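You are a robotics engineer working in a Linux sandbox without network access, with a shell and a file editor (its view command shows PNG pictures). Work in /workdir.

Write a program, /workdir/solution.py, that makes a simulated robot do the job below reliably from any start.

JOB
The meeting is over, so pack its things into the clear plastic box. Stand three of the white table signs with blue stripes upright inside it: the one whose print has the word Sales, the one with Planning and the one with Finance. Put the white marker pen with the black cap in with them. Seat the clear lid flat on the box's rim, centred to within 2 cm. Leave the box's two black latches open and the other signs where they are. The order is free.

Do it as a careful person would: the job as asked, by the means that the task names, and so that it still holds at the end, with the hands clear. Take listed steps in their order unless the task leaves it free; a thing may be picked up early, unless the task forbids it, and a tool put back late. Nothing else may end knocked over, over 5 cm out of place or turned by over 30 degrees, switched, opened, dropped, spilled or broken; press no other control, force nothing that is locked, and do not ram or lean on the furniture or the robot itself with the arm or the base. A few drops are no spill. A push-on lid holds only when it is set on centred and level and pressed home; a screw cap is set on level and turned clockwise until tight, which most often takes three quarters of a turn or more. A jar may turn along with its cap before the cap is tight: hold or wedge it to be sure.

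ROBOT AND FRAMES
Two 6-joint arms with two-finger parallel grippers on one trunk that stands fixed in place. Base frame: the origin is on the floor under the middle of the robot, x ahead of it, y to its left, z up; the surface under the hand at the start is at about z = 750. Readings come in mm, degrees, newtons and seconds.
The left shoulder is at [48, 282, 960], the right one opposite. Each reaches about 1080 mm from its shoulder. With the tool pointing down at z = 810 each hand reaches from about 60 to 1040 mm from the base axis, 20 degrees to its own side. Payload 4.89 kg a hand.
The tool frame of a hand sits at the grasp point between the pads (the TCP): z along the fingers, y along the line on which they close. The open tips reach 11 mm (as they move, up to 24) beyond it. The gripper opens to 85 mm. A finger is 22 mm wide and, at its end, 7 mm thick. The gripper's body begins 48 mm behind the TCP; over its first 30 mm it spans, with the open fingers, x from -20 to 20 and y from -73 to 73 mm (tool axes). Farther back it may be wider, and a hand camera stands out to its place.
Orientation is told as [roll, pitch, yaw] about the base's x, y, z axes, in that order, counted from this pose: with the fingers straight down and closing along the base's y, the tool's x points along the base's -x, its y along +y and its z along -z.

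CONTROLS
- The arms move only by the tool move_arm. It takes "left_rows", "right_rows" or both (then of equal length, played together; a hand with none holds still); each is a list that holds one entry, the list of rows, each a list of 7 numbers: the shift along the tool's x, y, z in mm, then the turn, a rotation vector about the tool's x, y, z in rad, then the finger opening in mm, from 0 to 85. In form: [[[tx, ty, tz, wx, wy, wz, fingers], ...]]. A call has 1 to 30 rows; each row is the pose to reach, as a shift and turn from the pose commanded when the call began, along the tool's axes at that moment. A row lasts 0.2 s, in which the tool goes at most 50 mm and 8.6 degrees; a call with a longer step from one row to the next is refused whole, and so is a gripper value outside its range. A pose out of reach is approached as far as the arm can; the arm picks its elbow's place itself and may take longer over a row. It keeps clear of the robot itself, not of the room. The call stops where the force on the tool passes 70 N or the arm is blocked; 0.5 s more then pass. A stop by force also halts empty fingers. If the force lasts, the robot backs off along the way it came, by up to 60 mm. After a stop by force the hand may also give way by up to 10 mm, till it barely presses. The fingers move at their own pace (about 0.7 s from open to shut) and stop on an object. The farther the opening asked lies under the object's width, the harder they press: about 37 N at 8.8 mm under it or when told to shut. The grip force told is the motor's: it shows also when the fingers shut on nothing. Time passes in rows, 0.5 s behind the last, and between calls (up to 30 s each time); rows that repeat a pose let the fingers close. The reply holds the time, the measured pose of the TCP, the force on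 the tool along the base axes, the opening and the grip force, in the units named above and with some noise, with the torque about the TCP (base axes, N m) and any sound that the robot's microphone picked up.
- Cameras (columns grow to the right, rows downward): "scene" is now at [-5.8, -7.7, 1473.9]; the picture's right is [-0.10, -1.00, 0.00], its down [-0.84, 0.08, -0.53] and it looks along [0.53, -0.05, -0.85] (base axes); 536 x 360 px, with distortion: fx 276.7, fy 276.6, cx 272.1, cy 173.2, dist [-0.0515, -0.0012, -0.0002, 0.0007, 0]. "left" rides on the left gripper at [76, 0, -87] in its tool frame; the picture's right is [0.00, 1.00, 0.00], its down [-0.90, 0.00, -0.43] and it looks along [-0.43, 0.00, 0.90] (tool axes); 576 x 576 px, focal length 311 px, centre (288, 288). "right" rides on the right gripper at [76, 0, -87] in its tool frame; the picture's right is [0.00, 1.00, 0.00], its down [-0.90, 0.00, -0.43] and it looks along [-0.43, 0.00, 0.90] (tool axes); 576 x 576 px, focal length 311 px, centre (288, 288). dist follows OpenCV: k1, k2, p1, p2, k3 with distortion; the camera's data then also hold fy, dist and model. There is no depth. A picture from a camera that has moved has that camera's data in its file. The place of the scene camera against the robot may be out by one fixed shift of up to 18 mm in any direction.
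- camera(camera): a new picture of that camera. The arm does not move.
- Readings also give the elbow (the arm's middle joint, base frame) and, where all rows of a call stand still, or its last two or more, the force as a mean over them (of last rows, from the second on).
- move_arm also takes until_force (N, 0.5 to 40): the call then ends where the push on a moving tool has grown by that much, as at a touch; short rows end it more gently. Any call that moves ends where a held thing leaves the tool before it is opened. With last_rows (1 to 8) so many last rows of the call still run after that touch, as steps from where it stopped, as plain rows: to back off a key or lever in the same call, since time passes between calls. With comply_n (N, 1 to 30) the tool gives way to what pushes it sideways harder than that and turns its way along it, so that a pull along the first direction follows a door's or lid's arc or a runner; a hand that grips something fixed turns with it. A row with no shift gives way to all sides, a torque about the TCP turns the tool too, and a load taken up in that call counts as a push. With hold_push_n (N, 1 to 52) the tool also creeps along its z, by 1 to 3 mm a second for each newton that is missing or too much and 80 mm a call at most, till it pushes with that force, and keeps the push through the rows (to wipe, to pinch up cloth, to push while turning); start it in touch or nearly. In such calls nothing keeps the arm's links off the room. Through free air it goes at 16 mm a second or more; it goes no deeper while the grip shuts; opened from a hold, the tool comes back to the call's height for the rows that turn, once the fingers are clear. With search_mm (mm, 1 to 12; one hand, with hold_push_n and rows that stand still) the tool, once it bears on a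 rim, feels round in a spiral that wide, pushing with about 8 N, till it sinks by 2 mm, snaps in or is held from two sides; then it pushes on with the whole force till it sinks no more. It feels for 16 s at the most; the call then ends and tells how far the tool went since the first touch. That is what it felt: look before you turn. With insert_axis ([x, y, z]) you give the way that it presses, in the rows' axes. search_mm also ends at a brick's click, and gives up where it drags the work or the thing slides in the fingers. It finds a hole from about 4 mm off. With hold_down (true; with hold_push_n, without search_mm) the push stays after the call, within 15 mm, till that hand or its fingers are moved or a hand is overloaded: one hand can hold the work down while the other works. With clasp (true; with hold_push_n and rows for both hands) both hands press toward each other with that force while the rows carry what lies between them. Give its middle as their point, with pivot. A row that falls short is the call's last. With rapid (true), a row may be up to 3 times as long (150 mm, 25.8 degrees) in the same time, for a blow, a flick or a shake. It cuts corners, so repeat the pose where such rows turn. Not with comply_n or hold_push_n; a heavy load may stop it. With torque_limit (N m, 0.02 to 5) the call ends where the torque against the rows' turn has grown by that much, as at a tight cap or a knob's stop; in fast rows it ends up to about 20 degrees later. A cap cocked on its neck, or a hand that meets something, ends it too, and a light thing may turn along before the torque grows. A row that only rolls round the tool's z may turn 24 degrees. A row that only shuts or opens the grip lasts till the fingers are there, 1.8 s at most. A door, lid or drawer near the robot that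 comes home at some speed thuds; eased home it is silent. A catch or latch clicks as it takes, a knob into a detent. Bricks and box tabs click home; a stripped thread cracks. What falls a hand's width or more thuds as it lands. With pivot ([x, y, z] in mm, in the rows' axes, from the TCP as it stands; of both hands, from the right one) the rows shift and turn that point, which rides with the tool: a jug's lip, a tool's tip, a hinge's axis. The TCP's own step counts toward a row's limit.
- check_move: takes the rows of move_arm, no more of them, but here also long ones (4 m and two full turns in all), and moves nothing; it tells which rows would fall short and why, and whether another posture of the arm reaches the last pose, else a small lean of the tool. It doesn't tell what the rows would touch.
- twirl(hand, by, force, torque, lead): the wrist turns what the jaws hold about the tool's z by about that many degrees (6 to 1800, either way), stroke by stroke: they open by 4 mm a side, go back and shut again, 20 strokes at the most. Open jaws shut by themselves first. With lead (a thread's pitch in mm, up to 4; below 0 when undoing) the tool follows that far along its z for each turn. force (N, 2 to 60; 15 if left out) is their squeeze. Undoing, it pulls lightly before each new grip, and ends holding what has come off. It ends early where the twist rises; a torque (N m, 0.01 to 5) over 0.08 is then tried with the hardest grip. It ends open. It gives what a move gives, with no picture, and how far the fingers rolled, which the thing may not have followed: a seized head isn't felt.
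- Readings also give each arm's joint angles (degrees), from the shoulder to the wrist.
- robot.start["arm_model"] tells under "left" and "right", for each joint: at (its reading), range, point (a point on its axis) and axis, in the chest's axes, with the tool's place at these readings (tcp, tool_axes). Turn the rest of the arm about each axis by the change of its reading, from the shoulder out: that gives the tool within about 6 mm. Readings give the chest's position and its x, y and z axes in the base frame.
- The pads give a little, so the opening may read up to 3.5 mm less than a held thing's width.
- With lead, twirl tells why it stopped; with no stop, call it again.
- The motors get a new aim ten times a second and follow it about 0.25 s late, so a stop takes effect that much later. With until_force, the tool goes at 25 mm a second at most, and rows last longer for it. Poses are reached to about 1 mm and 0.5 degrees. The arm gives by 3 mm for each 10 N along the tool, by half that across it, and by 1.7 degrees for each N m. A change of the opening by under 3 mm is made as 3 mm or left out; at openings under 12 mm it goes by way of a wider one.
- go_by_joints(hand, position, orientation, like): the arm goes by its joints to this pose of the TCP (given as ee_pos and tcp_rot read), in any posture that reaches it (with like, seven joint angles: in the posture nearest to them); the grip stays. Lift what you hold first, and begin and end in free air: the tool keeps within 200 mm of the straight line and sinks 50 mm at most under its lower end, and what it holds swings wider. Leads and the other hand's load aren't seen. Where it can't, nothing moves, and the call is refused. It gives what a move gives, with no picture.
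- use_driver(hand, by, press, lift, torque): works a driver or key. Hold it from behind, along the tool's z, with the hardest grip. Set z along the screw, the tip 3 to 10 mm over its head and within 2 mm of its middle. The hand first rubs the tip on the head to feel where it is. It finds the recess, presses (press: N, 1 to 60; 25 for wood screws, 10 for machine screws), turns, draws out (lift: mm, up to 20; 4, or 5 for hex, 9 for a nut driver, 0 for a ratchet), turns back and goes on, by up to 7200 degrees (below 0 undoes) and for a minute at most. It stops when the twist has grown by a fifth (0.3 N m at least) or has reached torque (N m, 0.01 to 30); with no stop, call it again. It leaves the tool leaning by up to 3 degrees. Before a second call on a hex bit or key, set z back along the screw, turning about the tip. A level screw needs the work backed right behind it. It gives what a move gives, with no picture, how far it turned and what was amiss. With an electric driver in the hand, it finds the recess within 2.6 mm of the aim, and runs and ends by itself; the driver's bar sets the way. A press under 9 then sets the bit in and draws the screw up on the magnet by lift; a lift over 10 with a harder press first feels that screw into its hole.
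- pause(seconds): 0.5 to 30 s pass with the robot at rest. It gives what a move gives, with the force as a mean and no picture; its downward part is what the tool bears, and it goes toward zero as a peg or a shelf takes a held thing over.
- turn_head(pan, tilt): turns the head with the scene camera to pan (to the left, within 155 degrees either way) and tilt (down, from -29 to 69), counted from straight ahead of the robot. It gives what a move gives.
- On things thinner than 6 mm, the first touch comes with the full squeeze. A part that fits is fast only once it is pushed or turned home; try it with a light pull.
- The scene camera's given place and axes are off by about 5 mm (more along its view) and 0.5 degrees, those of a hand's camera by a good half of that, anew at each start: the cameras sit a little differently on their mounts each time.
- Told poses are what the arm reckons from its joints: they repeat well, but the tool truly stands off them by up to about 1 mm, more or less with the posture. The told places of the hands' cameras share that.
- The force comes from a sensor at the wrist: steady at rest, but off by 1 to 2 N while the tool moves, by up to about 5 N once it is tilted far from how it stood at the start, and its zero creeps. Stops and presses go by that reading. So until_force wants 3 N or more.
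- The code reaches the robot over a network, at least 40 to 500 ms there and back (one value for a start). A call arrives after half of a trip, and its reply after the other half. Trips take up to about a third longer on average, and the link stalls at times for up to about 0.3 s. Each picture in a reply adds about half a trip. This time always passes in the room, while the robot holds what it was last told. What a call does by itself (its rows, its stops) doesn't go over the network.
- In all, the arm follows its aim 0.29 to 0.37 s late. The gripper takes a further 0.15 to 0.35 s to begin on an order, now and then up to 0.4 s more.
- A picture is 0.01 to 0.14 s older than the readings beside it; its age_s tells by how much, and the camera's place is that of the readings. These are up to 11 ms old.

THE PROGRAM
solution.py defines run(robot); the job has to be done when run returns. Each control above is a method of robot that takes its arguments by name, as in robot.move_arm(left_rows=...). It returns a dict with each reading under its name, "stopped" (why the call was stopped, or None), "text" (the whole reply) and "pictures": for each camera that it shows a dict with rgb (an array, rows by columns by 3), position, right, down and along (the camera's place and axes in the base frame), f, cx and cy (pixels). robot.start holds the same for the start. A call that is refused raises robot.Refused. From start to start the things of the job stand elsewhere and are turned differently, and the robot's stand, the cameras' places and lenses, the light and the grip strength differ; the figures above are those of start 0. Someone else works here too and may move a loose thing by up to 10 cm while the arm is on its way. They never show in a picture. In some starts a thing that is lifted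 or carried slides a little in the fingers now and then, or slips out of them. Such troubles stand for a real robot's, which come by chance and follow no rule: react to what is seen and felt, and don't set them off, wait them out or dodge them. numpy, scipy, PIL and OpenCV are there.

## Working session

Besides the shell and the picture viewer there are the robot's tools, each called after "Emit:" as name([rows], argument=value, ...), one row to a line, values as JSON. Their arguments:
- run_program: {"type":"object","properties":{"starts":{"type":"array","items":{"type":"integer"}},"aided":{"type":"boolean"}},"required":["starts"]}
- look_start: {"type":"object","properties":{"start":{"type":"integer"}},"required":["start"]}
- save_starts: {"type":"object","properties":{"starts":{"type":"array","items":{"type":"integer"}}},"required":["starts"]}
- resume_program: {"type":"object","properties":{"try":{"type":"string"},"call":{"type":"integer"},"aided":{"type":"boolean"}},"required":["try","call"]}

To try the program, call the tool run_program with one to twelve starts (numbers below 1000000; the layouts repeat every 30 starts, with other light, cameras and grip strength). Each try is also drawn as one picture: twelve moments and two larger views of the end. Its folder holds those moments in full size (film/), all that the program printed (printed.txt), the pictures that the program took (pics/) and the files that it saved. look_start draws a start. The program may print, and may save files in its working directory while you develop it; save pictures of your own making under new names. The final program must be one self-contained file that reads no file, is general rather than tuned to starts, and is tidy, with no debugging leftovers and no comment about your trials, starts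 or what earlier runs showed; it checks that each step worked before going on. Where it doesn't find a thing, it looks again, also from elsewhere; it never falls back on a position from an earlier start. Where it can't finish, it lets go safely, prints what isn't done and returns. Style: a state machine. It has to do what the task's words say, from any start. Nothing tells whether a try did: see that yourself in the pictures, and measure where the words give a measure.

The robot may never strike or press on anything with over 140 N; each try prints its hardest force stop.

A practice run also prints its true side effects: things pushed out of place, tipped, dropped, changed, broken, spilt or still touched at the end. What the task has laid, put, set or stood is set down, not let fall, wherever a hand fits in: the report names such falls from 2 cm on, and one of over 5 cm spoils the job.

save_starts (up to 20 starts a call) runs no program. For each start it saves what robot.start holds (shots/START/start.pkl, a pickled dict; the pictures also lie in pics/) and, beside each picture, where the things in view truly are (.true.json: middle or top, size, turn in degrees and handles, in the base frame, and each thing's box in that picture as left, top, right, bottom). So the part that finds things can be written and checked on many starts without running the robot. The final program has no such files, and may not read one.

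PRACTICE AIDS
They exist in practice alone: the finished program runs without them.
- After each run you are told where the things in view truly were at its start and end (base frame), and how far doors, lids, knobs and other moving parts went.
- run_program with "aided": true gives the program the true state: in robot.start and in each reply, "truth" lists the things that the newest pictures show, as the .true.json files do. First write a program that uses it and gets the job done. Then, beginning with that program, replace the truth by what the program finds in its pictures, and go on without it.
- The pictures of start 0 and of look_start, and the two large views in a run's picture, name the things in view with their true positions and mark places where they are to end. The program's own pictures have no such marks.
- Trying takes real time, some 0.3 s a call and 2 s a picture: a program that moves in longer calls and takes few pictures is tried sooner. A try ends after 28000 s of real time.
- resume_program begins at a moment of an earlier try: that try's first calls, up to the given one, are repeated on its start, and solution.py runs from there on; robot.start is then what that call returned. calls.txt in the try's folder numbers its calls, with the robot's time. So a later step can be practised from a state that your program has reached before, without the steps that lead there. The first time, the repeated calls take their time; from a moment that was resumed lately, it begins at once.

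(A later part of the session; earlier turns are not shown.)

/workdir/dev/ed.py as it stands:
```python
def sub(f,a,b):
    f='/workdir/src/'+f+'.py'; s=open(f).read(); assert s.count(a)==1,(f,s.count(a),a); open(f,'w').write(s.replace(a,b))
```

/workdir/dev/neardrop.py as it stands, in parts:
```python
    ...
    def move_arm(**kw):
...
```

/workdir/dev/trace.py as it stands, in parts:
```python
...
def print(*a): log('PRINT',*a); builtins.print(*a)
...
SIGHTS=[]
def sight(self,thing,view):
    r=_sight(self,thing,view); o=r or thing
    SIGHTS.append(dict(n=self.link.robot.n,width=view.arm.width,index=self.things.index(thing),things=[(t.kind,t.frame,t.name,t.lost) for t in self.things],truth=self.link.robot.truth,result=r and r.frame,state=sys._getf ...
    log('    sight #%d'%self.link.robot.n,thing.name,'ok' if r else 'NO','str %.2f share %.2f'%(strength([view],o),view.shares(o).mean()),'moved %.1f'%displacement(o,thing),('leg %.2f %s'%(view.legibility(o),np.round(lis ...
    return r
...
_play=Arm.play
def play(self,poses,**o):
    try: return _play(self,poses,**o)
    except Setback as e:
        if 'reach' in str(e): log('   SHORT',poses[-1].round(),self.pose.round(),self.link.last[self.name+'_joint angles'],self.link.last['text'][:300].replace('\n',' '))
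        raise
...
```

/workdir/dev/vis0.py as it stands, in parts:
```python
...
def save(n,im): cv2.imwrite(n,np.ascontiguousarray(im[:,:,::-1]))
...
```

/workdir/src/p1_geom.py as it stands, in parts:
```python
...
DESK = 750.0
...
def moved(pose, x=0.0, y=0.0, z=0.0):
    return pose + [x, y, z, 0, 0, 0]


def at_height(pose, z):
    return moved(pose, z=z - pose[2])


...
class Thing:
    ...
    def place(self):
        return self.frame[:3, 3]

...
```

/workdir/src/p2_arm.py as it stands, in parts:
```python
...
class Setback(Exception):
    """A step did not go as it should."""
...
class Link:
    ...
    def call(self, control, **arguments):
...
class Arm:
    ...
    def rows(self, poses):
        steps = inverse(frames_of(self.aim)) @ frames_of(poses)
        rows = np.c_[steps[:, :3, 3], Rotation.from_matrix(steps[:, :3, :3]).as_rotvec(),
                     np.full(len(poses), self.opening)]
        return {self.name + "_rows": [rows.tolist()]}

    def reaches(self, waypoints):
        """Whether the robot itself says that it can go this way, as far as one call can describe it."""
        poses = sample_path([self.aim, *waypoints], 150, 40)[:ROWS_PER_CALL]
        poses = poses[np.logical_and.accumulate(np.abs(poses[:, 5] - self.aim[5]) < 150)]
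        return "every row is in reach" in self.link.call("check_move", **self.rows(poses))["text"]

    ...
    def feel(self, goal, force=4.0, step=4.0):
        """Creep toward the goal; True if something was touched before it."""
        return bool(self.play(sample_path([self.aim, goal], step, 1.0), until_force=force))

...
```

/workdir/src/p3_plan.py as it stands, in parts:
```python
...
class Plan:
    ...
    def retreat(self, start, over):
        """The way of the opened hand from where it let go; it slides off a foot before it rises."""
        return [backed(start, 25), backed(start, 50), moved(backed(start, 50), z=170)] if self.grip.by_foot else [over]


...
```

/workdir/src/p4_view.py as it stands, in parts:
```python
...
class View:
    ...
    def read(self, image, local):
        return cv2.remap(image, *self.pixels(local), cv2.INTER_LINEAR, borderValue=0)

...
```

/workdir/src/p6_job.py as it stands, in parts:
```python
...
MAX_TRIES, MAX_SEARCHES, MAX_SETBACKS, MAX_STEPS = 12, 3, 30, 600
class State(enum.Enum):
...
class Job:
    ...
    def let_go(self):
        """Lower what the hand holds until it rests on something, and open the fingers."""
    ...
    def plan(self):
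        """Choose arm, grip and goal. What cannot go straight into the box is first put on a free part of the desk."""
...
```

```bash
cd /workdir && cat src/p3_plan.py
```

```text
# ---------------------------------------------------------------- planning

MARGIN, SNUG_MARGIN = 7.0, 2.0
CARRY_HEIGHT = DESK + BOX_RIM + 45
LOW_CARRY, EDGE_ROOM = 33.0, 160.0
HELD_WIDTH = {"sign": 4.0, "pen": 2 * PEN_RADIUS, "lid": RIDGE_WIDTH}
SNUG_OPENING = {"sign": 24.0, "pen": 26.0, "lid": 38.0}
LOOK_HEIGHT = DESK + 175
SIGHT = np.array([0.0, -0.26, 0.9656])
OPACITY = {"sign": 25, "pen": 0, "lid": 4, "box": 6, "screen": 40, "shelf": 40, "stand": 40}
PRINT_LINE = 0.5
LID_ROLL = 16.0
RIGHTING_TILT, RIGHTING_OPENING = 26.0, 12.0


@dataclass
class Grip:
    """A way to take a thing. Both frames are the tool's in the thing's: as the fingers shut, and when lifted."""
    cost: float
    opening: float
    reach: np.ndarray
    hold: np.ndarray
    by_foot: bool = False


def sign_grips():
    """Pinches of the top edge and, for a sign that has fallen over, of the foot."""
    for along, flip, pitch in itertools.product(
            (0, -30, 30, -60, 60, -80, 80, -90, 90), (0, 180), (0, -15, 15, -30, 30, -42, 42)):
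        hand, cost = turn("z", flip) @ turn("y", pitch) @ DOWN, abs(along) / 12 + abs(pitch) / 8
        for roll in (0, -10, 10, -18, 18, -26, 26, -33, 33, -38, 38):
            edge, pads = shift(along, 0, SIGN_TOP - 15), hand @ shift(z=-10 if roll else 0)
            yield Grip(cost + abs(roll) / 2.2, 34.0, edge @ turn("x", roll) @ pads, edge @ pads)
        for side, roll in itertools.product((-1, 1), (0, 10, 20, 30, -10, -20)) if abs(pitch) <= 15 else ():
            overlap = 14 - 11 * np.sin(np.radians(abs(pitch)))
            edge = shift(along, side * (SIGN_FOOT - overlap / 2), 2) @ turn("x", -90 * side)
            pads = hand @ shift(z=overlap / 2 - tip_reach(4))
            reach = edge @ turn("x", -side * roll) @ pads
            yield Grip(cost + max(roll / 2.2, -roll), 30.0, reach, edge @ pads, by_foot=True)


def pen_grips():
    """Grips across the pen, with the fingertips just clear of what it lies on."""
    for along, flip, pitch, roll in itertools.product(
            (0, -18, 18, -36, 36, -50, 50), (0, 180), (0, -15, 15, -30, 30, -45, 45), (0, -8, 8, -14, 14, -19, 19)):
        hand = turn("x", roll) @ turn("z", flip) @ turn("y", pitch) @ DOWN
        corners = [(x, y, 0) for x in (-11, 11) for y in (-23, 23)]
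        beyond = (PEN_RADIUS - 1.0 + apply(hand, corners)[:, 2].min()) / -hand[2, 2]
        tool = shift(along, 0, PEN_RADIUS) @ hand @ shift(z=beyond - tip_reach(2 * PEN_RADIUS))
        yield Grip(abs(along) / 9 + abs(pitch) / 7 + abs(roll) / 2.5, 34.0, tool, tool)


def lid_grips():
    """Pinches of the ridge round the lid. The outer finger reaches its lower edge, so that the lid does not droop."""
    for side, flip, along in itertools.product((0, 90, 180, 270), (0, 180), (0, -30, 30, -60, 60)):
        edge = LID_HALF[0 if side % 180 else 1] - RIDGE_WIDTH / 2
        tool = shift(along, edge, 11) @ turn("x", -LID_ROLL) @ DOWN
        outer_tip = apply(tool, [0, RIDGE_WIDTH / 2 + 2, tip_reach(RIDGE_WIDTH)])[2]
        tool = turn("z", side) @ tool @ shift(z=outer_tip / -tool[2, 2]) @ turn("z", flip)
        yield Grip(abs(along) / 3 + (25 if side % 180 else 0), 42.0, tool, tool)


def side_steps():
    """Level ways, straight or round one corner, to a place at which a thing may be raised."""
    for x, y in itertools.product(range(-140, 141, 35), range(-440, 441, 40)):
        if x or y:
            yield np.array([(x, y)], float)
        if abs(x) > 50 and abs(y) > 100:
            yield np.array([(0, y), (x, y)], float)


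SIDE_STEPS = list(side_steps())
GRIPS = {"sign": list(sign_grips()), "pen": list(pen_grips()), "lid": list(lid_grips())}


@dataclass
class Plan:
    """How one arm takes a thing and where it sets it down."""
    arm: Arm
    thing: Thing
    grip: Grip
    opening: float
    grasp: np.ndarray
    hover: np.ndarray = None
    exit: list = None
    goal: np.ndarray = None
    setting: np.ndarray = None
    barred: list = field(default_factory=list)  # setting poses that the robot says it cannot reach

    def retreat(self, start, over):
        """The way of the opened hand from where it let go; it slides off a foot before it rises."""
        return [backed(start, 25), backed(start, 50), moved(backed(start, 50), z=170)] if self.grip.by_foot else [over]


def riding(frames, points):
    return points @ frames[:, :3, :3].transpose(0, 2, 1) + frames[:, None, :3, 3]


def least_gap(points, radii, things):
    """For each row of balls, their least distance from the things."""
    distance = np.full(points.shape[0] * points.shape[1], 500.0)
    for thing in things:
        distance = np.minimum(distance, thing.distance(points.reshape(-1, 3)))
    return (distance.reshape(points.shape[:2]) - radii).min(1)


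def tightness(room):
    return 0.7 * np.maximum(0.0, 16 - room)


class Planner:
    """Chooses grips, places and ways that keep an arm and its load clear while the other arm is parked."""

    def __init__(self, arms, things, screen):
        self.arms, self.things, self.screen = arms, things, screen
        self.partner_body = {arm: spatial.KDTree(other.parked_body()) for arm, other in zip(arms, arms[::-1])}

    def obstacles(self, target=None):
        return [thing for thing in self.things if thing is not target and not thing.lost]

    def inside_desk(self, points):
        """How far each point lies within the desk's edges."""
        level = apply(inverse(self.screen.frame), points)[..., :2]
        return np.minimum(level - DESK_LOW, DESK_HIGH - level).min(-1)

    def clearance(self, arm, poses, opening, target=None, hold=None):
        """Free room at each pose, far below zero out of reach.

        The fingers may touch the target; with a hold, the target rides along with the hand
        and has to stay over the desk.
        """
        frames = frames_of(np.atleast_2d(poses))
        lower, upper, reached, _ = arm.links(frames)
        room = np.full(len(frames), -1000.0)
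        if not reached.any():
            return room
        frames, lower, upper = frames[reached], lower[reached], upper[reached]
        others = self.obstacles(target)
        hand, fingers = hand_balls(opening, arm.mount[:3, 3]), finger_balls(opening)
        palms, tips = riding(frames, hand[:, :3]), riding(frames, fingers[:, :3])
        above_tips = fingers[:, 2] < fingers[:, 2].max() - 1
        gaps = [least_gap(palms, hand[:, 3], self.obstacles() if hold is None else others),
                least_gap(tips[:, above_tips], fingers[above_tips, 3], others),
                least_gap(lower, LINK_RADIUS, others),
                (palms[..., 2] - hand[:, 3]).min(1) - DESK,
                (tips[..., 2] - fingers[:, 3]).min(1) - DESK + 20,
                lower[..., 2].min(1) - LINK_RADIUS - DESK]
        body = [palms[:, hand[:, 3] > 15], lower]
        if hold is not None:
            load = BALLS[target.kind]
            points = riding(frames @ inverse(hold), load[:, :3])
            gaps.append(least_gap(points, load[:, 3], others))
            gaps.append(np.linalg.norm(points[:, ::3, None] - upper[:, None], axis=3).min((1, 2)) - LINK_RADIUS - 30)
            gaps.append(self.inside_desk(points.mean(1)) + 10)
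            body.append(points[:, ::3])
        gaps.append(self.partner_body[arm].query(np.concatenate(body, 1))[0].min(1) - 2 * LINK_RADIUS - 25)
        room[reached] = np.minimum.reduce(gaps)
        return room

    def path_room(self, arm, waypoints, opening, target=None, hold=None):
        return self.clearance(arm, sample_path(waypoints, 12, 4), opening, target, hold).min()

    def routes(self, arm, start, goal, opening, target=None, hold=None):
        """The free ways from the start to the goal as lists of waypoints, the shortest first."""
        ends = self.clearance(arm, [start, goal], opening, target, hold)
        if ends[1] < -2:
            return
        wanted = min(20.0, ends[1] - 2, max(ends[0], -20) - 2)
        ways = [[goal]]
        for height in max(start[2], goal[2]) + np.array([0, 50, 110, 190]):
            up, over = at_height(start, height), at_height(goal, height)
            ways.append([up, over, goal])
            for back in (70, 170):
                ways.append([moved(up, x=-back), moved(over, x=-back), moved(goal, x=-back), goal])
                ways.append([moved(start, x=-back), moved(up, x=-back), over, goal])
            for x in (480, 600):
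                ways.append([up, np.r_[x, arm.side * 220, height, (start[3:] + goal[3:]) / 2], over, goal])
        for way in ways:
            if hold is not None:
                way = about([start, *way], inverse(hold)[:3, 3])
            if self.path_room(arm, [start, *way], opening, target, hold) >= wanted:
                yield way

    def hidden(self, thing, eye, heights=(0.15, 0.55)):
        """How much stands between the eye and the thing, at these parts of its height."""
        points = apply(thing.frame, [(along * EXTENTS[thing.kind], 0, up * HEIGHTS[thing.kind])
                                     for along in np.linspace(-0.6, 0.6, 5) for up in heights])
        rays = (eye + (points - eye) * np.linspace(0.1, 0.9, 30)[:, None, None]).reshape(-1, 3)
        return sum(OPACITY[other.kind] * np.mean((other.distance(rays) < 5).reshape(30, -1).any(0))
                   for other in self.obstacles(thing))

    def looks(self, thing, distance, slant):
        """Arms and free poses whose camera sees the thing's face at about this slant, the best first."""
        sights = []
        for bearing, elevation in itertools.product(np.arange(0, 360, 22.5) + heading(thing.frame), range(42, 83, 8)):
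            toward = (turn("z", bearing) @ turn("y", -elevation))[:3, 0]
            eye = thing.middle + distance * toward
            hidden = self.hidden(thing, eye) if thing.name else 5 * self.hidden(thing, eye, [PRINT_LINE])
            stale = sum(15 * max(0, 1 - np.linalg.norm(eye - old) / (0.9 * distance)) for old in thing.eyes)
            cost = (abs(np.degrees(np.arccos(abs(toward @ thing.face))) - slant) / 4 + max(0, 50 - elevation) / 6
                    + 3 * abs(toward @ thing.frame[:3, 0]) + hidden + stale)
            sights.append((cost, bearing, eye, toward))
        sights.sort(key=lambda sight: sight[0])
        options = []
        for arm in self.arms:
            costs, poses = [], []
            for (cost, bearing, eye, toward), spin in itertools.product(sights[:48], range(0, 360, 45)):
                frame = turn("z", bearing + spin) @ DOWN
                line = frame[:3, :3] @ arm.mount[:3, :3] @ SIGHT
                axis = np.cross(toward, line)
                angle = np.arctan2(np.linalg.norm(axis), -toward @ line)
                frame[:3, :3] = Rotation.from_rotvec(axis / np.sinc(angle / np.pi)).as_matrix() @ frame[:3, :3]
                frame[:3, 3] = eye - frame[:3, :3] @ arm.mount[:3, 3]
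                costs.append(cost + np.degrees(angle) / 12)
                poses.append(pose_of(frame))
            for cost, pose, room in zip(costs, poses, self.clearance(arm, poses, OPEN)):
                if room >= 25 and pose[2] >= LOOK_HEIGHT:
                    pose = arm.unwound(pose)
                    travel = np.linalg.norm(pose[:3] - arm.aim[:3]) / 250 + abs(pose[5] - arm.aim[5]) / 60
                    options.append((cost + travel, arm, pose))
        return [option[1:] for option in sorted(options, key=lambda option: option[0])]

    def free_places(self, thing):
        """Costs and frames of roomy places on the desk at which the thing could be put down."""
        frames = np.array([self.screen.frame @ standing(x, y, yaw, 0) for x in range(-660, 500, 60)
                           for y in range(150, 560, 50) for yaw in range(0, 180, 30)])
        points = riding(frames, BALLS[thing.kind][::2, :3])
        room = np.minimum(least_gap(points + [0, 0, 5], 0, self.obstacles(thing)), self.inside_desk(points).min(1))
        costs = np.linalg.norm(frames[:, :2, 3] - thing.place[:2], axis=1) / 100 + np.maximum(0, 90 - room) / 8
        return [(costs[k], frames[k]) for k in np.argsort(costs) if room[k] >= 30][:250]

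    def settings(self, arm, thing, grip, start, goals):
        """Cost, goal and hand's pose for each free way to set the held thing down, the best first."""
        attitudes = [np.eye(4)]
        if grip.by_foot:
            attitudes = [tipped(np.sign(grip.hold[1, 3]) * RIGHTING_TILT)]
        elif thing.kind == "pen":
            attitudes = [shift(z=PEN_RADIUS) @ turn("x", roll) @ shift(z=-PEN_RADIUS) for roll in range(-27, 28, 9)]
        options = []
        for (cost, goal), flip, attitude in itertools.product(goals, (0, 180), attitudes):
            tool = goal @ turn("z", flip) @ attitude @ grip.hold
            slant = abs(np.degrees(np.arcsin(tool[2, 1]))) if thing.kind == "pen" else 0
            if slant < 20:
                options.append((cost + slant / 5, goal, pose_of(tool)))
        if not options:
            return []
        poses = arm.unwound([pose for _, _, pose in options], start)
        rises = np.array([CARRY_HEIGHT - goal[2, 3] for _, goal, _ in options])
        low = moved(poses, z=30 if thing.kind == "lid" else 12 * grip.by_foot)
        opening = RIGHTING_OPENING if grip.by_foot else grip.opening - 4
        room = self.clearance(arm, low, opening, thing, grip.hold)
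        for part in (0.5, 1.0):
            free = room >= MARGIN - 2
            if free.any():
                raised = poses[free] + np.outer(part * rises[free], [0, 0, 1, 0, 0, 0])
                room[free] = np.minimum(room[free], self.clearance(arm, raised, opening, thing, grip.hold))
        found = [(cost + tightness(free) + abs(pose[5] - start[5]) / 60, goal, pose)
                 for (cost, goal, _), pose, free in zip(options, poses, room) if free >= MARGIN - 2]
        return sorted(found, key=lambda option: option[0])

    def carries(self, arm, thing, hold, start, goal, setting):
        """The free ways that bring the held thing over its goal."""
        top = moved(setting, z=CARRY_HEIGHT - goal[2, 3])
        return self.routes(arm, start, top, HELD_WIDTH[thing.kind], thing, hold)

    def transfer(self, thing, goals, by_foot, snug):
        """The cheapest plan that takes the thing to one of the goals, or None. A snug one needs less room."""
        grips = [grip for grip in GRIPS[thing.kind] if grip.by_foot == by_foot]
        opening, margin = (SNUG_OPENING[thing.kind], SNUG_MARGIN) if snug else (grips[0].opening, MARGIN)
        frames = thing.frame @ np.array([grip.reach for grip in grips])
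        poses = np.array([pose_of(frame) for frame in frames])
        costs = np.array([grip.cost for grip in grips])
        for miss in thing.misses:
            costs += 10 * np.maximum(0, 1 - np.linalg.norm(np.c_[poses[:, :3] - miss[:3],
                                                                 wrap(poses[:, 3:] - miss[3:])], axis=1) / 30)
        ranked = []
        for arm in self.arms:
            room = self.clearance(arm, poses, opening, thing)
            total = costs + (1 + 5 * snug) * tightness(room) + np.linalg.norm(thing.place[:2] - arm.base[:2]) / 150
            ranked += [(total[k], k, arm) for k in np.flatnonzero((room >= margin) & (frames[:, 2, 2] < -0.3))]
        best, best_cost, cheapest_goal = None, np.inf, min((cost for cost, _ in goals), default=np.inf)
        for cost, k, arm in sorted(ranked, key=lambda entry: entry[0])[:40 if len(goals) > 50 else 400]:
            if cost + cheapest_goal >= best_cost:
                break
            plan = Plan(arm, thing, grips[k], opening, arm.unwound(poses[k]))
            settings = [s for s in self.settings(arm, thing, plan.grip, plan.grasp, goals) if cost + s[0] < best_cost]
            if settings and self.add_approach(plan, margin) and self.add_exit(plan):
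                for extra, goal, setting in settings[:3]:
                    if next(self.carries(arm, thing, plan.grip.hold, plan.exit[-1], goal, setting), None):
                        plan.goal, plan.setting, best, best_cost = goal, setting, plan, cost + extra - 1.5
                        break
        return best

    def add_approach(self, plan, margin):
        """Find a pose over the thing from which the open hand can go straight to it."""
        slanted = backed(plan.grasp, min(110 / -frames_of(plan.grasp)[2, 2], 170))
        for hover in (slanted, moved(plan.grasp, z=110)):
            if self.path_room(plan.arm, [hover, plan.grasp], plan.opening, plan.thing) >= margin - 1:
                plan.hover = hover
                return True
        return False

    def add_exit(self, plan):
        """Find a way to bring the gripped thing up to carrying height. Near the desk's edge it is kept low."""
        thing, grasp = plan.thing, plan.grasp
        level = pose_of(thing.frame @ plan.grip.hold)
        level[5] = grasp[5] + wrap(level[5] - grasp[5])
        rise = max(CARRY_HEIGHT - thing.lowest, 45)
        ways, costs = [[moved(level, z=25), moved(level, z=rise)]], [0.0]
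        for legs in SIDE_STEPS:
            near = legs[0] * min(1, 110 / np.linalg.norm(legs[0]))
            ways.append([moved(grasp, *near / 6, 8), moved(grasp, *near / 2, 24),
                         *(moved(level, *leg, LOW_CARRY) for leg in legs), moved(level, *legs[-1], rise)])
            costs.append(2 + 2 * len(legs) + np.linalg.norm(legs[-1]) / 40)
        ends = np.array([way[-2:] for way in ways])
        costs += 0.3 * np.maximum(0, EDGE_ROOM - self.inside_desk(thing.middle + ends[:, 1, :3] - level[:3]))
        held = HELD_WIDTH[thing.kind], thing, plan.grip.hold
        first, best = self.clearance(plan.arm, grasp, *held)[0], np.inf

        def lack(room):
            return max(0, 12 - np.min(room))

        for k in np.argsort(costs):
            if costs[k] + 3 * lack(first) >= best:
                break
            low, high = self.clearance(plan.arm, ends[k], *held)
            if high < MARGIN or costs[k] + 3 * lack(low) >= best:
                continue
            room = self.clearance(plan.arm, sample_path([grasp, *ways[k]], 10, 4), *held)
            cost = costs[k] + 3 * lack(room) + lack(room[len(room) // 2:])
            if cost < best and room.min() > min(first, 0) - 5:
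                plan.exit, best = ways[k], cost
        return plan.exit is not None
```

```bash
cd /workdir && grep -v -E "^\s+(File|try:|~|seen =)|^Traceback|^TypeError|^$|sight #|takes 3" runs/040_start81/log.txt | grep -n -E "pen|thud|Setback" | cut -c1-210 | tail -48; ls runs/040_start81/pics | head -3; grep -E "^(87[0-9]|88[0-7]) " runs/040_start81/calls.txt | cut -c1-150
```

```text
8:#55-58 t122 cpu0.8 INSPECT pen (518 479 750 h-1 l0.0) doubt=0 lost=0 done=0 err [0.9, -1.2, 0.5] yaw-1.2 truetilt 90 
9:#58-58 t122 cpu1.4 PLAN pen ('left', [518.0, 486.0, 781.0, -19.0, -0.0, -1.0], '', 'box', '(546 102 754 h179 l0.0)', 2) ->APPROACH
11:      #66 move_arm [517.7, 485.9, 927.7] w 0.0 F [-0.6, -0.5, 0.4] stopped in row 9 (left hand): the held thing left the tool; the comman {'heard': 'thud'}
12:#64-66 t139 TAKE pen -> setback
13:PRINT Setback in TAKE: the pen slipped out of the fingers
15:#69-81 t161 cpu2.3 SEARCH pen (516 459 750 h-1 l0.0) doubt=1 lost=0 done=0 err [-0.5, -1.6, -0.5] yaw+0.3 truetilt 90 
17:#84-87 t171 cpu0.9 INSPECT pen (516 459 750 h-1 l0.0) doubt=0 lost=0 done=0 err [-0.5, -1.5, -0.5] yaw+0.3 truetilt 90 
18:#87-87 t171 cpu1.0 PLAN pen ('left', [474.0, 465.0, 782.0, 14.0, 15.0, 183.0], '', 'box', '(526 103 754 h179 l0.0)', 4) ->APPROACH
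27:#118-123 t247 cpu0.7 INSPECT pen (488 495 750 h-148 l0.0) doubt=0 lost=0 done=0 err [0.3, -1.1, -0.5] yaw+0.2 truetilt 90 
29:#126-129 t257 cpu0.6 INSPECT pen (488 495 750 h-148 l0.0) doubt=0 lost=0 done=0 err [0.4, -1.2, -0.5] yaw+0.2 truetilt 90 
30:#129-129 t257 cpu0.4 PLAN pen ('left', [518.0, 514.0, 775.0, 0.0, -0.0, 32.0], '', 'box', '(546 103 754 h179 l0.0)', 2) ->APPROACH
39:#159-164 t324 cpu0.7 INSPECT pen (486 498 750 h-149 l0.0) doubt=0 lost=0 done=0 err [1.0, -0.3, -0.5] yaw+0.4 truetilt 90 
41:#167-170 t334 cpu0.7 INSPECT pen (486 498 750 h-149 l0.0) doubt=0 lost=0 done=0 err [0.9, -0.4, -0.5] yaw+0.4 truetilt 90 
42:#170-170 t334 cpu0.4 PLAN pen ('left', [517.0, 517.0, 775.0, 0.0, -0.0, 31.0], '', 'box', '(546 102 754 h179 l0.0)', 2) ->APPROACH
51:#200-205 t401 cpu0.7 INSPECT pen (491 492 750 h-150 l0.0) doubt=0 lost=0 done=0 err [1.3, -1.1, -0.5] yaw+0.1 truetilt 90 
53:#208-211 t411 cpu0.7 INSPECT pen (490 492 750 h-150 l0.0) doubt=0 lost=0 done=0 err [1.0, -1.1, -0.5] yaw+0.1 truetilt 90 
54:#211-211 t411 cpu0.7 PLAN pen ('left', [499.0, 498.0, 778.0, 0.0, 30.0, 30.0], '', 'box', '(531 323 754 h179 l0.0)', 2) ->APPROACH
59:      #230 move_arm [494.1, 502.8, 919.6] w 0.0 F [1.2, 0.5, 0.2] stopped in row 11 (left hand): the held thing left the tool; the comma {'heard': 'thud'}
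60:#229-230 t443 SET_DOWN pen -> setback
61:PRINT Setback in SET_DOWN: the pen slipped out of the fingers
63:#233-245 t467 cpu2.1 SEARCH pen (490 491 750 h-149 l0.0) doubt=1 lost=0 done=0 err [-0.4, -0.7, -0.5] yaw-1.2 truetilt 90 
65:#248-251 t476 cpu0.8 INSPECT pen (490 491 750 h-149 l0.0) doubt=0 lost=0 done=0 err [-0.5, -0.7, -0.5] yaw-1.1 truetilt 90 
71:PRINT Setback in APPROACH: the fingers met something before they were round the Sales
80:PRINT Setback in TAKE: the Planning slipped out of the fingers
177:#625-628 t1278 cpu0.7 INSPECT pen (491 491 750 h-148 l0.0) doubt=0 lost=0 done=0 err [0.4, -0.7, -0.5] yaw-0.1 truetilt 90 
196:PRINT Setback in CARRY: the Sales slipped out of the fingers
226:#785-788 t1641 cpu0.7 INSPECT pen (490 490 750 h-147 l0.0) doubt=0 lost=0 done=0 err [-0.5, -0.7, -0.5] yaw+0.5 truetilt 90 
227:#788-788 t1641 cpu0.7 PLAN pen ('left', [499.0, 496.0, 778.0, 0.0, 30.0, 33.0], '', 'box', '(531 323 754 h179 l0.0)', 2) ->APPROACH
235:#814-817 t1698 cpu0.7 INSPECT pen (487 498 750 h-149 l0.0) doubt=0 lost=0 done=0 err [1.1, -0.3, -0.5] yaw+0.7 truetilt 90 
237:#820-823 t1706 cpu0.6 INSPECT pen (487 498 750 h-149 l0.0) doubt=0 lost=0 done=0 err [0.6, -0.4, -0.5] yaw+1.0 truetilt 90 
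238:#823-823 t1706 cpu0.5 PLAN pen ('left', [518.0, 516.0, 775.0, 0.0, -0.0, 31.0], '', 'box', '(550 100 754 h176 l0.0)', 2) ->APPROACH
247:#853-858 t1775 cpu0.7 INSPECT pen (487 497 750 h-149 l0.0) doubt=0 lost=0 done=0 err [0.7, -0.5, 0.5] yaw+1.0 truetilt 90 
249:#861-864 t1786 cpu0.7 INSPECT pen (487 497 750 h-149 l0.0) doubt=0 lost=0 done=0 err [0.6, -0.7, 0.5] yaw+0.8 truetilt 90 
250:#864-864 t1786 cpu0.5 PLAN pen ('left', [518.0, 515.0, 775.0, 0.0, -0.0, 31.0], '', 'box', '(550 99 754 h176 l0.0)', 2) ->APPROACH
256:#881-882 t1822 SET_DOWN pen -> setback
257:PRINT Setback in SET_DOWN: the pen met something above its place
259:      #886 move_arm [517.6, 516.2, 854.9] w 34.5 F [-1.1, -1.1, -0.3]  {'heard': 'thud'}
261:#887-899 t1855 cpu2.4 SEARCH pen (483 496 750 h-149 l0.0) doubt=1 lost=0 done=0 err [-0.2, -1.8, -0.5] yaw-0.7 truetilt 90 
264:#907-912 t1876 cpu1.0 INSPECT pen (484 496 750 h-148 l0.0) doubt=0 lost=0 done=0 err [1.1, -0.9, -0.5] yaw+0.3 truetilt 90 
267:#918-921 t1893 cpu0.7 INSPECT pen (484 496 750 h-148 l0.0) doubt=0 lost=0 done=0 err [0.4, -1.1, -0.5] yaw+0.5 truetilt 90 
268:#921-921 t1893 cpu0.5 PLAN pen ('left', [514.0, 515.0, 775.0, 0.0, -0.0, 32.0], '', 'box', '(550 99 754 h176 l0.0)', 2) ->APPROACH
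277:#950-955 t1957 cpu0.7 INSPECT pen (487 501 750 h-148 l0.0) doubt=0 lost=0 done=0 err [0.9, -0.9, -0.5] yaw+0.1 truetilt 90 
279:#958-961 t1967 cpu0.7 INSPECT pen (487 502 750 h-148 l0.0) doubt=0 lost=0 done=0 err [0.9, -0.7, -0.5] yaw+0.1 truetilt 90 
280:#961-961 t1967 cpu0.3 PLAN pen ('left', [491.0, 504.0, 777.0, 0.0, 15.0, 32.0], '', 'box', '(565 319 754 h176 l0.0)', 2) ->APPROACH
288:#986-989 t2021 cpu0.7 INSPECT pen (487 498 750 h-120 l0.0) doubt=0 lost=0 done=0 err [1.0, -0.8, -0.5] yaw-0.6 truetilt 90 
295:PRINT Setback in TAKE: the Planning slipped out of the fingers
339:PRINT Setback in SET_DOWN: the Finance slipped out of the fingers
351:PRINT Not done: the Sales sign is not standing in the box; the Planning sign is not standing in the box; the Finance sign is not standing in the box; the pen is not in the box; the lid is not seated on the 
000_left.json
000_left.png
000_right.json
870 1797.5 s move_arm
871 1799.1 s move_arm
872 1802.3 s move_arm
873 1802.6 s check_move
874 1807.6 s move_arm
875 1807.8 s check_move
876 1808.0 s camera
877 1808.4 s check_move
878 1810.0 s move_arm
879 1810.8 s check_move
880 1815.8 s move_arm
881 1816.0 s check_move
882 1822.4 s move_arm
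883 1822.6 s check_move
884 1825.3 s move_arm
885 1831.7 s move_arm
886 1833.3 s move_arm
887 1835.5 s move_arm
```

```bash
cd /workdir && ls runs/040_start81/pics | grep -E "^(86|87|88)" ; grep -n -E "^#8[6-8][0-9]|#88[0-9] move" runs/040_start81/log.txt | cut -c1-250; grep -n -B3 -A12 "the Finance met" runs/040_start70/log.txt runs/040_start74/log.txt | grep -v -E "File|try:|~|seen =|Traceback|TypeError|takes 3" | cut -c1-240
```

```text
861_left.json
861_left.png
874_left.json
874_left.png
877_left.json
877_left.png
880_left.json
880_left.png
883_left.json
883_left.png
886_left.json
886_left.png
495:#861-864 t1786 cpu0.7 INSPECT pen (487 497 750 h-149 l0.0) doubt=0 lost=0 done=0 err [0.6, -0.7, 0.5] yaw+0.8 truetilt 90 
496:#864-864 t1786 cpu0.5 PLAN pen ('left', [518.0, 515.0, 775.0, 0.0, -0.0, 31.0], '', 'box', '(550 99 754 h176 l0.0)', 2) ->APPROACH
498:#864-870 t1798 cpu0.4 APPROACH  ->TAKE
499:#870-872 t1802 cpu0.0 TAKE  ->CARRY
509:#876-878 t1810 cpu0.0 RECOVER  ->CARRY
510:#878-881 t1816 cpu0.5 CARRY  ->SET_DOWN
511:      #882 move_arm [517.1, 517.2, 855.1] w 18.8 F [-0.4, -0.9, -0.2] stopped in row 28 (left hand): the force on the tool changed by as muc 
512:#881-882 t1822 SET_DOWN pen -> setback
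514:      #885 move_arm [517.6, 516.2, 854.8] w 18.8 F [-0.9, -1.1, -0.2] stopped in row 29 (left hand): the force on the tool changed by as muc 
515:      #886 move_arm [517.6, 516.2, 854.9] w 34.5 F [-1.1, -1.1, -0.3]  {'heard': 'thud'}
516:#882-887 t1836 cpu0.0 RECOVER  
517:#887-899 t1855 cpu2.4 SEARCH pen (483 496 750 h-149 l0.0) doubt=1 lost=0 done=0 err [-0.2, -1.8, -0.5] yaw-0.7 truetilt 90 
runs/040_start70/log.txt-276-#447-450 t836 cpu0.2 CARRY  ->SET_DOWN
runs/040_start70/log.txt-277-      #452 move_arm [341.0, 132.8, 880.1] w 4.2 F [-0.1, 0.1, -1.9] stopped in row 9 (left hand): the force on the tool changed by as much 
runs/040_start70/log.txt-278-#450-452 t845 SET_DOWN Finance -> setback
runs/040_start70/log.txt:279:PRINT Setback in SET_DOWN: the Finance met something above its place
runs/040_start70/log.txt-280-      #456 move_arm [340.2, 133.2, 881.2] w 0.0 F [0.0, 0.3, 0.8] stopped in row 9 (left hand): the force on the tool changed by as much 
runs/040_start70/log.txt-281-#452-456 t857 RECOVER Finance -> setback
runs/040_start70/log.txt-282-PRINT Setback in RECOVER: the Finance slipped out of the fingers
runs/040_start70/log.txt-283-#456-459 t861 cpu0.0 RECOVER  
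runs/040_start70/log.txt-284-#459-471 t880 cpu14.4 SEARCH Finance (340 110 750 h90 l0.0) doubt=1 lost=0 done=0 err [-0.4, 0.5, -0.5] yaw-0.6 truetilt 0 
runs/040_start70/log.txt-285-    sight #474 box ok str 0.84 share 0.93 moved 1.5  
runs/040_start70/log.txt-286-#471-474 t896 cpu0.8 INSPECT box (570 221 750 h90 l0.0) doubt=0 lost=0 done=0 err [0.5, 0.5, -2.0] yaw-0.5 truetilt 0 
runs/040_start70/log.txt-287-    sight #477 lid ok str 0.77 share 1.00 moved 2.0  
runs/040_start70/log.txt-288-#474-477 t900 cpu0.9 INSPECT lid (429 -179 750 h8 l0.0) doubt=0 lost=0 done=0 err [0.4, -0.1, 0.0] yaw+0.1 truetilt 0 
runs/040_start70/log.txt-289-    sight #480 Sales ok str 0.68 share 1.00 moved 2.6 leg 0.70 [0.93 0.71 0.64] 
runs/040_start70/log.txt-290-#477-480 t904 cpu0.9 INSPECT Sales (691 -108 750 h90 l0.0) doubt=0 lost=0 done=0 err [1.3, 0.5, -0.5] yaw-0.1 truetilt 0 
runs/040_start70/log.txt-291-    sight #483 Finance ok str 0.68 share 1.00 moved 0.2 leg 0.69 [0.67 0.64 0.95] 
--
runs/040_start74/log.txt-407-#707-710 t1408 cpu0.2 CARRY  ->SET_DOWN
runs/040_start74/log.txt-408-      #712 move_arm [336.3, 154.3, 884.2] w 4.0 F [-0.8, -1.0, -1.5] stopped in row 8 (left hand): the force on the tool changed by as much 
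runs/040_start74/log.txt-409-#710-712 t1417 SET_DOWN Finance -> setback
runs/040_start74/log.txt:410:PRINT Setback in SET_DOWN: the Finance met something above its place
runs/040_start74/log.txt-411-      #716 move_arm [336.6, 153.0, 885.2] w 4.0 F [-0.8, -1.1, -1.9] stopped in row 8 (left hand): the force on the tool changed by as much 
runs/040_start74/log.txt-412-#712-718 t1433 cpu0.0 RECOVER  
runs/040_start74/log.txt-413-#718-731 t1454 cpu14.8 SEARCH Finance (337 133 750 h89 l0.0) doubt=1 lost=0 done=0 err [-0.1, -0.4, -0.5] yaw+0.3 truetilt 0 
runs/040_start74/log.txt-414-    sight #734 box ok str 0.90 share 0.95 moved 1.7  
runs/040_start74/log.txt-415-#731-734 t1470 cpu0.8 INSPECT box (569 119 750 h91 l0.0) doubt=0 lost=0 done=0 err [0.4, -1.0, -2.0] yaw-0.4 truetilt 0 
runs/040_start74/log.txt-416-    sight #737 Finance ok str 0.71 share 1.00 moved 0.2 leg 0.69 [0.66 0.61 0.93] 
runs/040_start74/log.txt-417-#734-737 t1476 cpu1.1 INSPECT Finance (337 132 750 h89 l0.0) doubt=0 lost=0 done=0 err [-0.1, -0.6, -0.5] yaw+0.2 truetilt 0 
runs/040_start74/log.txt-418-    sight #742 Sales ok str 0.72 share 1.00 moved 0.8 leg 0.70 [0.95 0.71 0.63] 
runs/040_start74/log.txt-419-#737-742 t1484 cpu1.3 INSPECT Sales (684 -268 750 h90 l0.0) doubt=0 lost=0 done=0 err [0.6, 0.4, -0.5] yaw-0.2 truetilt 0 
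runs/040_start74/log.txt-420-#742-742 t1484 cpu0.7 PLAN Sales ('right', [684.0, -268.0, 842.0, 0.0, -0.0, 90.0], '', 'box', '(570 84 754 h91 l0.0)', 2) ->APPROACH
runs/040_start74/log.txt-421-    sight #745 Sales ok str 0.46 share 0.86 moved 3.0 leg 0.36 [0.76 0.72 0.63] 
runs/040_start74/log.txt-422-#742-748 t1500 cpu0.7 APPROACH  ->TAKE
```

```bash
cd /workdir && ls runs/040_start81/pics | grep png | tail -n +150 | tr '\n' ' ' | cut -c1-900; python -c "
from PIL import Image
import glob
fs=['runs/040_start81/pics/%s_left.png'%n for n in (861,874,877,880)]
im=Image.new('RGB',(576*2,576*2))
for i,f in enumerate(fs): im.paste(Image.open(f),(576*(i%2),576*(i//2)))
im.resize((900,900)).save('/tmp/m.png')"
```

```text
596_right.png 599_right.png 602_right.png 605_right.png 608_right.png 617_right.png 633_left.png 638_right.png 643_left.png 648_right.png 651_right.png 662_right.png 679_left.png 682_left.png 688_right.png 693_left.png 696_left.png 705_left.png 719_left.png 722_left.png 725_left.png 728_left.png 734_right.png 747_right.png 752_left.png 755_left.png 759_left.png 762_left.png 766_left.png 769_left.png 774_right.png 777_right.png 794_right.png 799_left.png 802_left.png 819_left.png 822_left.png 825_left.png 844_left.png 847_left.png 850_left.png 861_left.png 874_left.png 877_left.png 880_left.png 883_left.png 886_left.png 895_left.png 909_left.png 914_right.png 919_left.png 922_left.png 925_left.png 928_left.png 937_left.png 951_left.png 955_left.png 958_left.png 961_left.png 964_left.png 969_right.png 974_left.png 977_left.png 980_left.png 983_left.png 986_left.png 995_left.png 
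```

View /tmp/m.png

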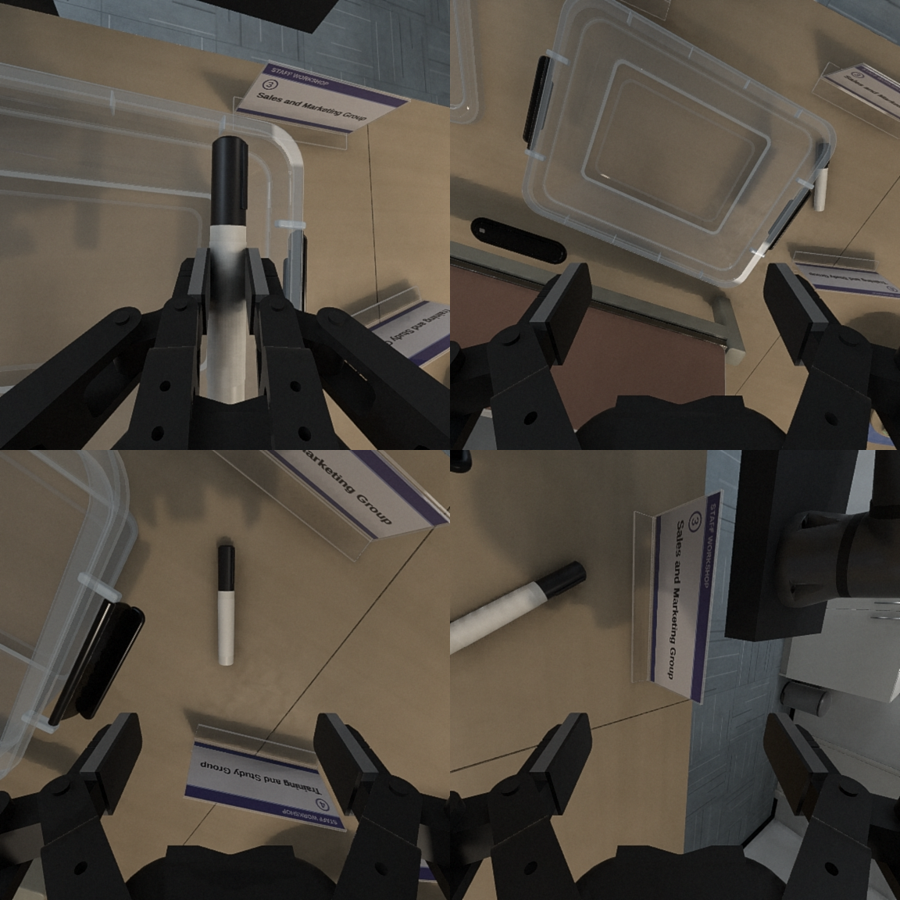

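```bash
cd /workdir && grep -h -B4 -A3 "arm did not reach" runs/040_start75/log.txt runs/040_start80/log.txt | cut -c1-420; grep -h -B6 -A3 "no free way" runs/040_start76/log.txt | cut -c1-200; grep -h -c "CHECK" runs/040_start*/log.txt | tr '\n' ' '; grep -h "CHECK" runs/040_start*/log.txt | cut -c1-200 | head -8; grep -h "Sales" runs/040_start70/log.txt | head -5 | cut -c1-200
```

```text
#1080-1087 t2108 cpu0.5 APPROACH  ->TAKE
#1087-1089 t2113 cpu0.0 TAKE  ->CARRY
   SHORT [ 560.  147. 1027.    0.    0.  -96.] [ 550.  149. 1031.    0.    0.  -95.] [38.9, 35.6, 0.0, 59.3, 95.1, 89.8, 134.0] time_s: 2123.4 left_ee_pos: [400.7, 561.7, 1150.2] left_tcp_rot: [-0.2, 0.1, -0.4] left_ft_force: [-1.2, -0.3, -0.5] left_mean force: [-1.01, -0.37, -0.32] left_torque: [0.04, -0.14, -0.02] left_gripper_width: 85.2 left_gripper_force: 0.0 left_joint angles: [-44.0, -20.1, 0.0, 105.2, 84.8, 8
#1089-1093 t2123 CARRY Sales -> setback
PRINT Setback in CARRY: the right arm did not reach its pose
#1093-1095 t2125 cpu0.0 RECOVER  ->CARRY
#1095-1099 t2134 cpu0.2 CARRY  ->SET_DOWN
      #1102 move_arm [446.5, -578.2, 850.8] w 3.9 F [0.6, -0.1, 0.9] stopped in row 3 (right hand): the force on the tool changed by as muc 
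--
#1111-1117 t2295 cpu0.6 APPROACH  ->TAKE
#1117-1119 t2301 cpu0.0 TAKE  ->CARRY
   SHORT [ 588.   92. 1027.    0.    0.    2.] [ 579.   93. 1020.   -0.    0.    3.] [34.2, 32.8, 0.0, 65.2, 97.7, 90.2, 31.0] time_s: 2314.1 left_ee_pos: [400.1, 561.2, 1149.2] left_tcp_rot: [-0.2, -0.2, -0.2] left_ft_force: [1.0, 0.1, -0.7] left_mean force: [0.87, -0.08, -0.41] left_torque: [-0.02, 0.09, -0.02] left_gripper_width: 85.1 left_gripper_force: 0.0 left_joint angles: [-44.1, -20.4, 0.0, 105.5, 85.2, 89.7
#1119-1123 t2314 CARRY Sales -> setback
PRINT Setback in CARRY: the right arm did not reach its pose
#1123-1125 t2316 cpu0.0 RECOVER  ->CARRY
#1125-1129 t2326 cpu0.2 CARRY  ->SET_DOWN
      #1132 move_arm [640.5, -689.4, 844.9] w 4.1 F [1.0, 1.5, 0.6] stopped in row 8 (right hand): the force on the tool changed by as muc 
    seen = self.sight(self.box, view, 0.7)
TypeError: sight() takes 3 positional arguments but 4 were given

PRINT Setback in CARRY: sight() takes 3 positional arguments but 4 were given
#321-323 t596 cpu0.0 RECOVER  ->CARRY
#323-323 t596 CARRY Planning -> setback
PRINT Setback in CARRY: there is no free way for the Planning
      CHECK right hand would fall short: row 1 (row 1: joint 3 at its end (1 is at the shoulder); short by 31.0 mm and 0.0 degrees; no clear posture reaches the last pose from here; it does with the t
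      CHECK right hand would fall short: row 1 (row 1: joint 3 at its end (1 is at the shoulder); short by 44.0 mm and 0.0 degrees; no clear posture reaches the last pose from here; it does with the t
      CHECK right hand would fall short: row 1 (row 1: joint 3 at its end (1 is at the shoulder); short by 44.0 mm and 0.0 degrees; no clear posture reaches the last pose from here; it does with the t
0 0 0 0 0 3 0 0 1 0 0 0       CHECK right hand would fall short: row 1 (row 1: joint 3 at its end (1 is at the shoulder); short by 31.0 mm and 0.0 degrees; no clear posture reaches the last pose from here; it does with the t
      CHECK right hand would fall short: row 1 (row 1: joint 3 at its end (1 is at the shoulder); short by 44.0 mm and 0.0 degrees; no clear posture reaches the last pose from here; it does with the t
      CHECK right hand would fall short: row 1 (row 1: joint 3 at its end (1 is at the shoulder); short by 44.0 mm and 0.0 degrees; no clear posture reaches the last pose from here; it does with the t
      CHECK left hand would fall short: row 1 (row 1: the arm would meet the robot's body; short by 3.0 mm and 0.0 degrees; another posture of the arm reaches the last pose)
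#42-45 t96 cpu0.9 INSPECT Sales (784 7 750 h99 l0.0) doubt=0 lost=0 done=0 err [-0.3, 0.9, -0.5] yaw-0.0 truetilt 0 
    sight #96 Sales ok str 0.66 share 1.00 moved 1.5 leg 0.70 [0.71 0.72 0.63] 
#93-96 t184 cpu0.9 INSPECT Sales (784 6 750 h99 l0.0) doubt=0 lost=0 done=0 err [0.3, -0.2, -0.5] yaw-0.2 truetilt 0 
    sight #140 Sales ok str 0.65 share 1.00 moved 0.2 leg 0.69 [0.66 0.7  0.64] 
#137-140 t261 cpu0.8 INSPECT Sales (784 6 750 h99 l0.0) doubt=0 lost=0 done=0 err [0.2, -0.3, -0.5] yaw-0.3 truetilt 0 
```

```bash
cd /workdir && cat > /tmp/e1.py <<'EOF'
from ed import sub
sub('p2_arm', '''            stopped = self.link.call("move_arm", **self.rows(part), **options)["stopped"]
''', '''            reply = self.link.call("move_arm", **self.rows(part), **options)
            stopped = reply["stopped"]
''')
sub('p2_arm', '''            if stopped or short:
                self.aim = self.pose
''', '''            if stopped or short or "out of reach" in reply["text"]:
                self.aim = self.pose
''')
sub('p2_arm', '''np.linalg.norm(error[:3]) < 10 and''', '''np.linalg.norm(error[:3]) < 15 and''')
sub('p2_arm', '''        """Travel along the waypoints, easing in and out in each call."""''',
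 '''        """Travel along the waypoints, easing in and out in each call. The readings keep the aim from drifting."""''')
sub('p2_arm', '''                raise Setback(f"the {self.name} arm stopped on its way: {stopped}")
''', '''                raise Setback(f"the {self.name} arm stopped on its way: {stopped}")
            self.aim = self.aim + DRIFT_GAIN * (self.pose - self.aim)
''')
sub('p2_arm', '''ROWS_PER_CALL = 30
''', '''ROWS_PER_CALL = 30
DRIFT_GAIN = np.array([0.8, 0.8, 0.8, 0.3, 0.3, 0.3])
''')
sub('p6_job', '''        """Lower what the hand holds until it rests on something, and open the fingers."""
        arm = self.arm
        start = arm.aim
        arm.feel(at_height(start, DESK + 15))
''', '''        """Lower what the hand holds until it rests on something or the arm goes no lower, and open the fingers."""
        arm = self.arm
        start = arm.aim
        with contextlib.suppress(Setback):
            arm.feel(at_height(start, DESK + 15), 8)
''')
sub('p6_job', '''        if not arm.reaches([plan.setting, *plan.retreat(plan.setting, arm.aim)]):''',
 '''        if not arm.reaches([moved(plan.setting, z=-8), *plan.retreat(plan.setting, arm.aim)]):''')
sub('p6_job', '''        if self.into_box:
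            self.into_box = False
            return State.CARRY
        self.let_go()
''', '''        plan = self.transfer
        plan.setbacks += 1
        if plan.setbacks <= MAX_PLACES:
            plan.barred += [plan.setting] * (plan.setting is not None)
            self.into_box = False
            return State.CARRY
        self.let_go()
''')
sub('p6_job', '''        """Get clear after a setback, and doubt all near the hand that may have been disturbed."""''',
 '''        """Get clear after a setback and doubt all near the hand. What it still holds goes to a free place."""''')
sub('p6_job', '''MAX_TRIES, MAX_SEARCHES, MAX_SETBACKS, MAX_STEPS = 12, 3, 30, 600''',
 '''MAX_TRIES, MAX_SEARCHES, MAX_PLACES, MAX_SETBACKS, MAX_STEPS = 12, 3, 3, 30, 600''')
sub('p3_plan', '''    barred: list = field(default_factory=list)  # setting poses that the robot says it cannot reach
''', '''    barred: list = field(default_factory=list)  # setting poses that are out of reach or have failed
    setbacks: int = 0
''')
EOF
./py /tmp/e1.py; head -30 src/p1_geom.py; sed -i 's/^def sight(self,thing,view):/def sight(self,thing,view,*a):/; s/r=_sight(self,thing,view);/r=_sight(self,thing,view,*a);/' dev/trace.py
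python - <<'EOF'
p='/workdir/dev/trace.py'
s=open(p).read()
s=s.replace('''    try: return _play(self,poses,**o)
''','''    try:
        a0=self.aim; r=_play(self,poses,**o)
        if not r and not o:
            with open('drift.txt','a') as f: builtins.print(self.link.robot.n,self.name,int(self.load is not None),round(np.linalg.norm(poses[-1][:3]-a0[:3])),*(self.pose-self.aim).round(2),file=f)
        return r
''')
open(p,'w').write(s)
EOF
```

```text
"""Pack three named table signs and a marker pen into the clear box and seat its lid.

Lengths are in mm and angles in degrees, in the robot's base frame. A pose is
[x, y, z, roll, pitch, yaw] of a hand; a frame is a 4 x 4 matrix.
"""
import copy
import enum
import functools
import itertools
from dataclasses import dataclass, field

import cv2
import numpy as np
from scipy import fft, ndimage, optimize, spatial
from scipy.spatial.transform import Rotation

# ---------------------------------------------------------------- sizes of the things

DESK = 750.0

SIGN_HALF, SIGN_FOOT, SIGN_TOP = 100.0, 25.0, 107.0
PEN_HALF, PEN_RADIUS = 67.0, 9.5
BOX_FLOOR, BOX_RIM = 4.0, 140.0
FLOOR_HALF, MOUTH_HALF, RIM_HALF = (154.0, 109.0), (175.0, 130.0), (194.0, 149.0)
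LID_HALF, LID_TOP, LID_PANEL = (197.0, 152.0), 16.0, 6.0
RIDGE_WIDTH = 29.0
LID_SEAT = 131.0
SIGN_LYING = 103.0

# The desk's fittings, in the frame of its pink screen: x along the screen, y toward the robot.
```

```bash
cd /workdir && sed -i 's/^import copy$/import contextlib\nimport copy/' src/p1_geom.py && cat > /tmp/e2.py <<'EOF'
from ed import sub
sub('p6_job', '= 12, 3, 3, 30, 600', '= 12, 3, 2, 30, 600')
sub('p6_job', '''        elif not arm.feel(moved(plan.setting, z=9)):
            arm.feel(moved(plan.setting, z=-12), step=1.5)
''', '''        else:
            arm.feel(moved(plan.setting, z=9))
            arm.feel(moved(plan.setting, z=-12), step=1.5)
''')
EOF
./py /tmp/e2.py; cat > solution.py <<'EOF'
import numpy as np
from PIL import Image
def run(robot):
    s=robot.start
    print(s.get('text','')[:900])
    r=robot.camera(camera='left'); Image.fromarray(r['pictures']['left']['rgb']).save('a_left.png')
    r=robot.pause(seconds=0.5); print(r['left_ee_pos'],r['left_tcp_rot'],r['left_joint angles'],r['left_elbow'])
    d=r['left_ee_pos'][2]-870
    r=robot.move_arm(left_rows=[[[0,0,d*k/25,0,0,0,0] for k in range(1,26)]],until_force=4); print(r['left_ee_pos'],r['left_ft_force'],r['stopped'])
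    for i in range(8):
        r=robot.move_arm(left_rows=[[[0,0,k*1.5,0,0,0,0] for k in (1,2,2,2)]]); print(r['left_ee_pos'],r['left_ft_force'],r['left_torque'],r['stopped'],r['left_joint angles'])
        if np.linalg.norm(r['left_ft_force'])>8: break
    r=robot.camera(camera='left'); Image.fromarray(r['pictures']['left']['rgb']).save('b_left.png')
    robot.turn_head(pan=40,tilt=45)
    r=robot.camera(camera='scene'); Image.fromarray(r['pictures']['scene']['rgb']).save('b_scene.png')
EOF
```

```text
(no output)
```

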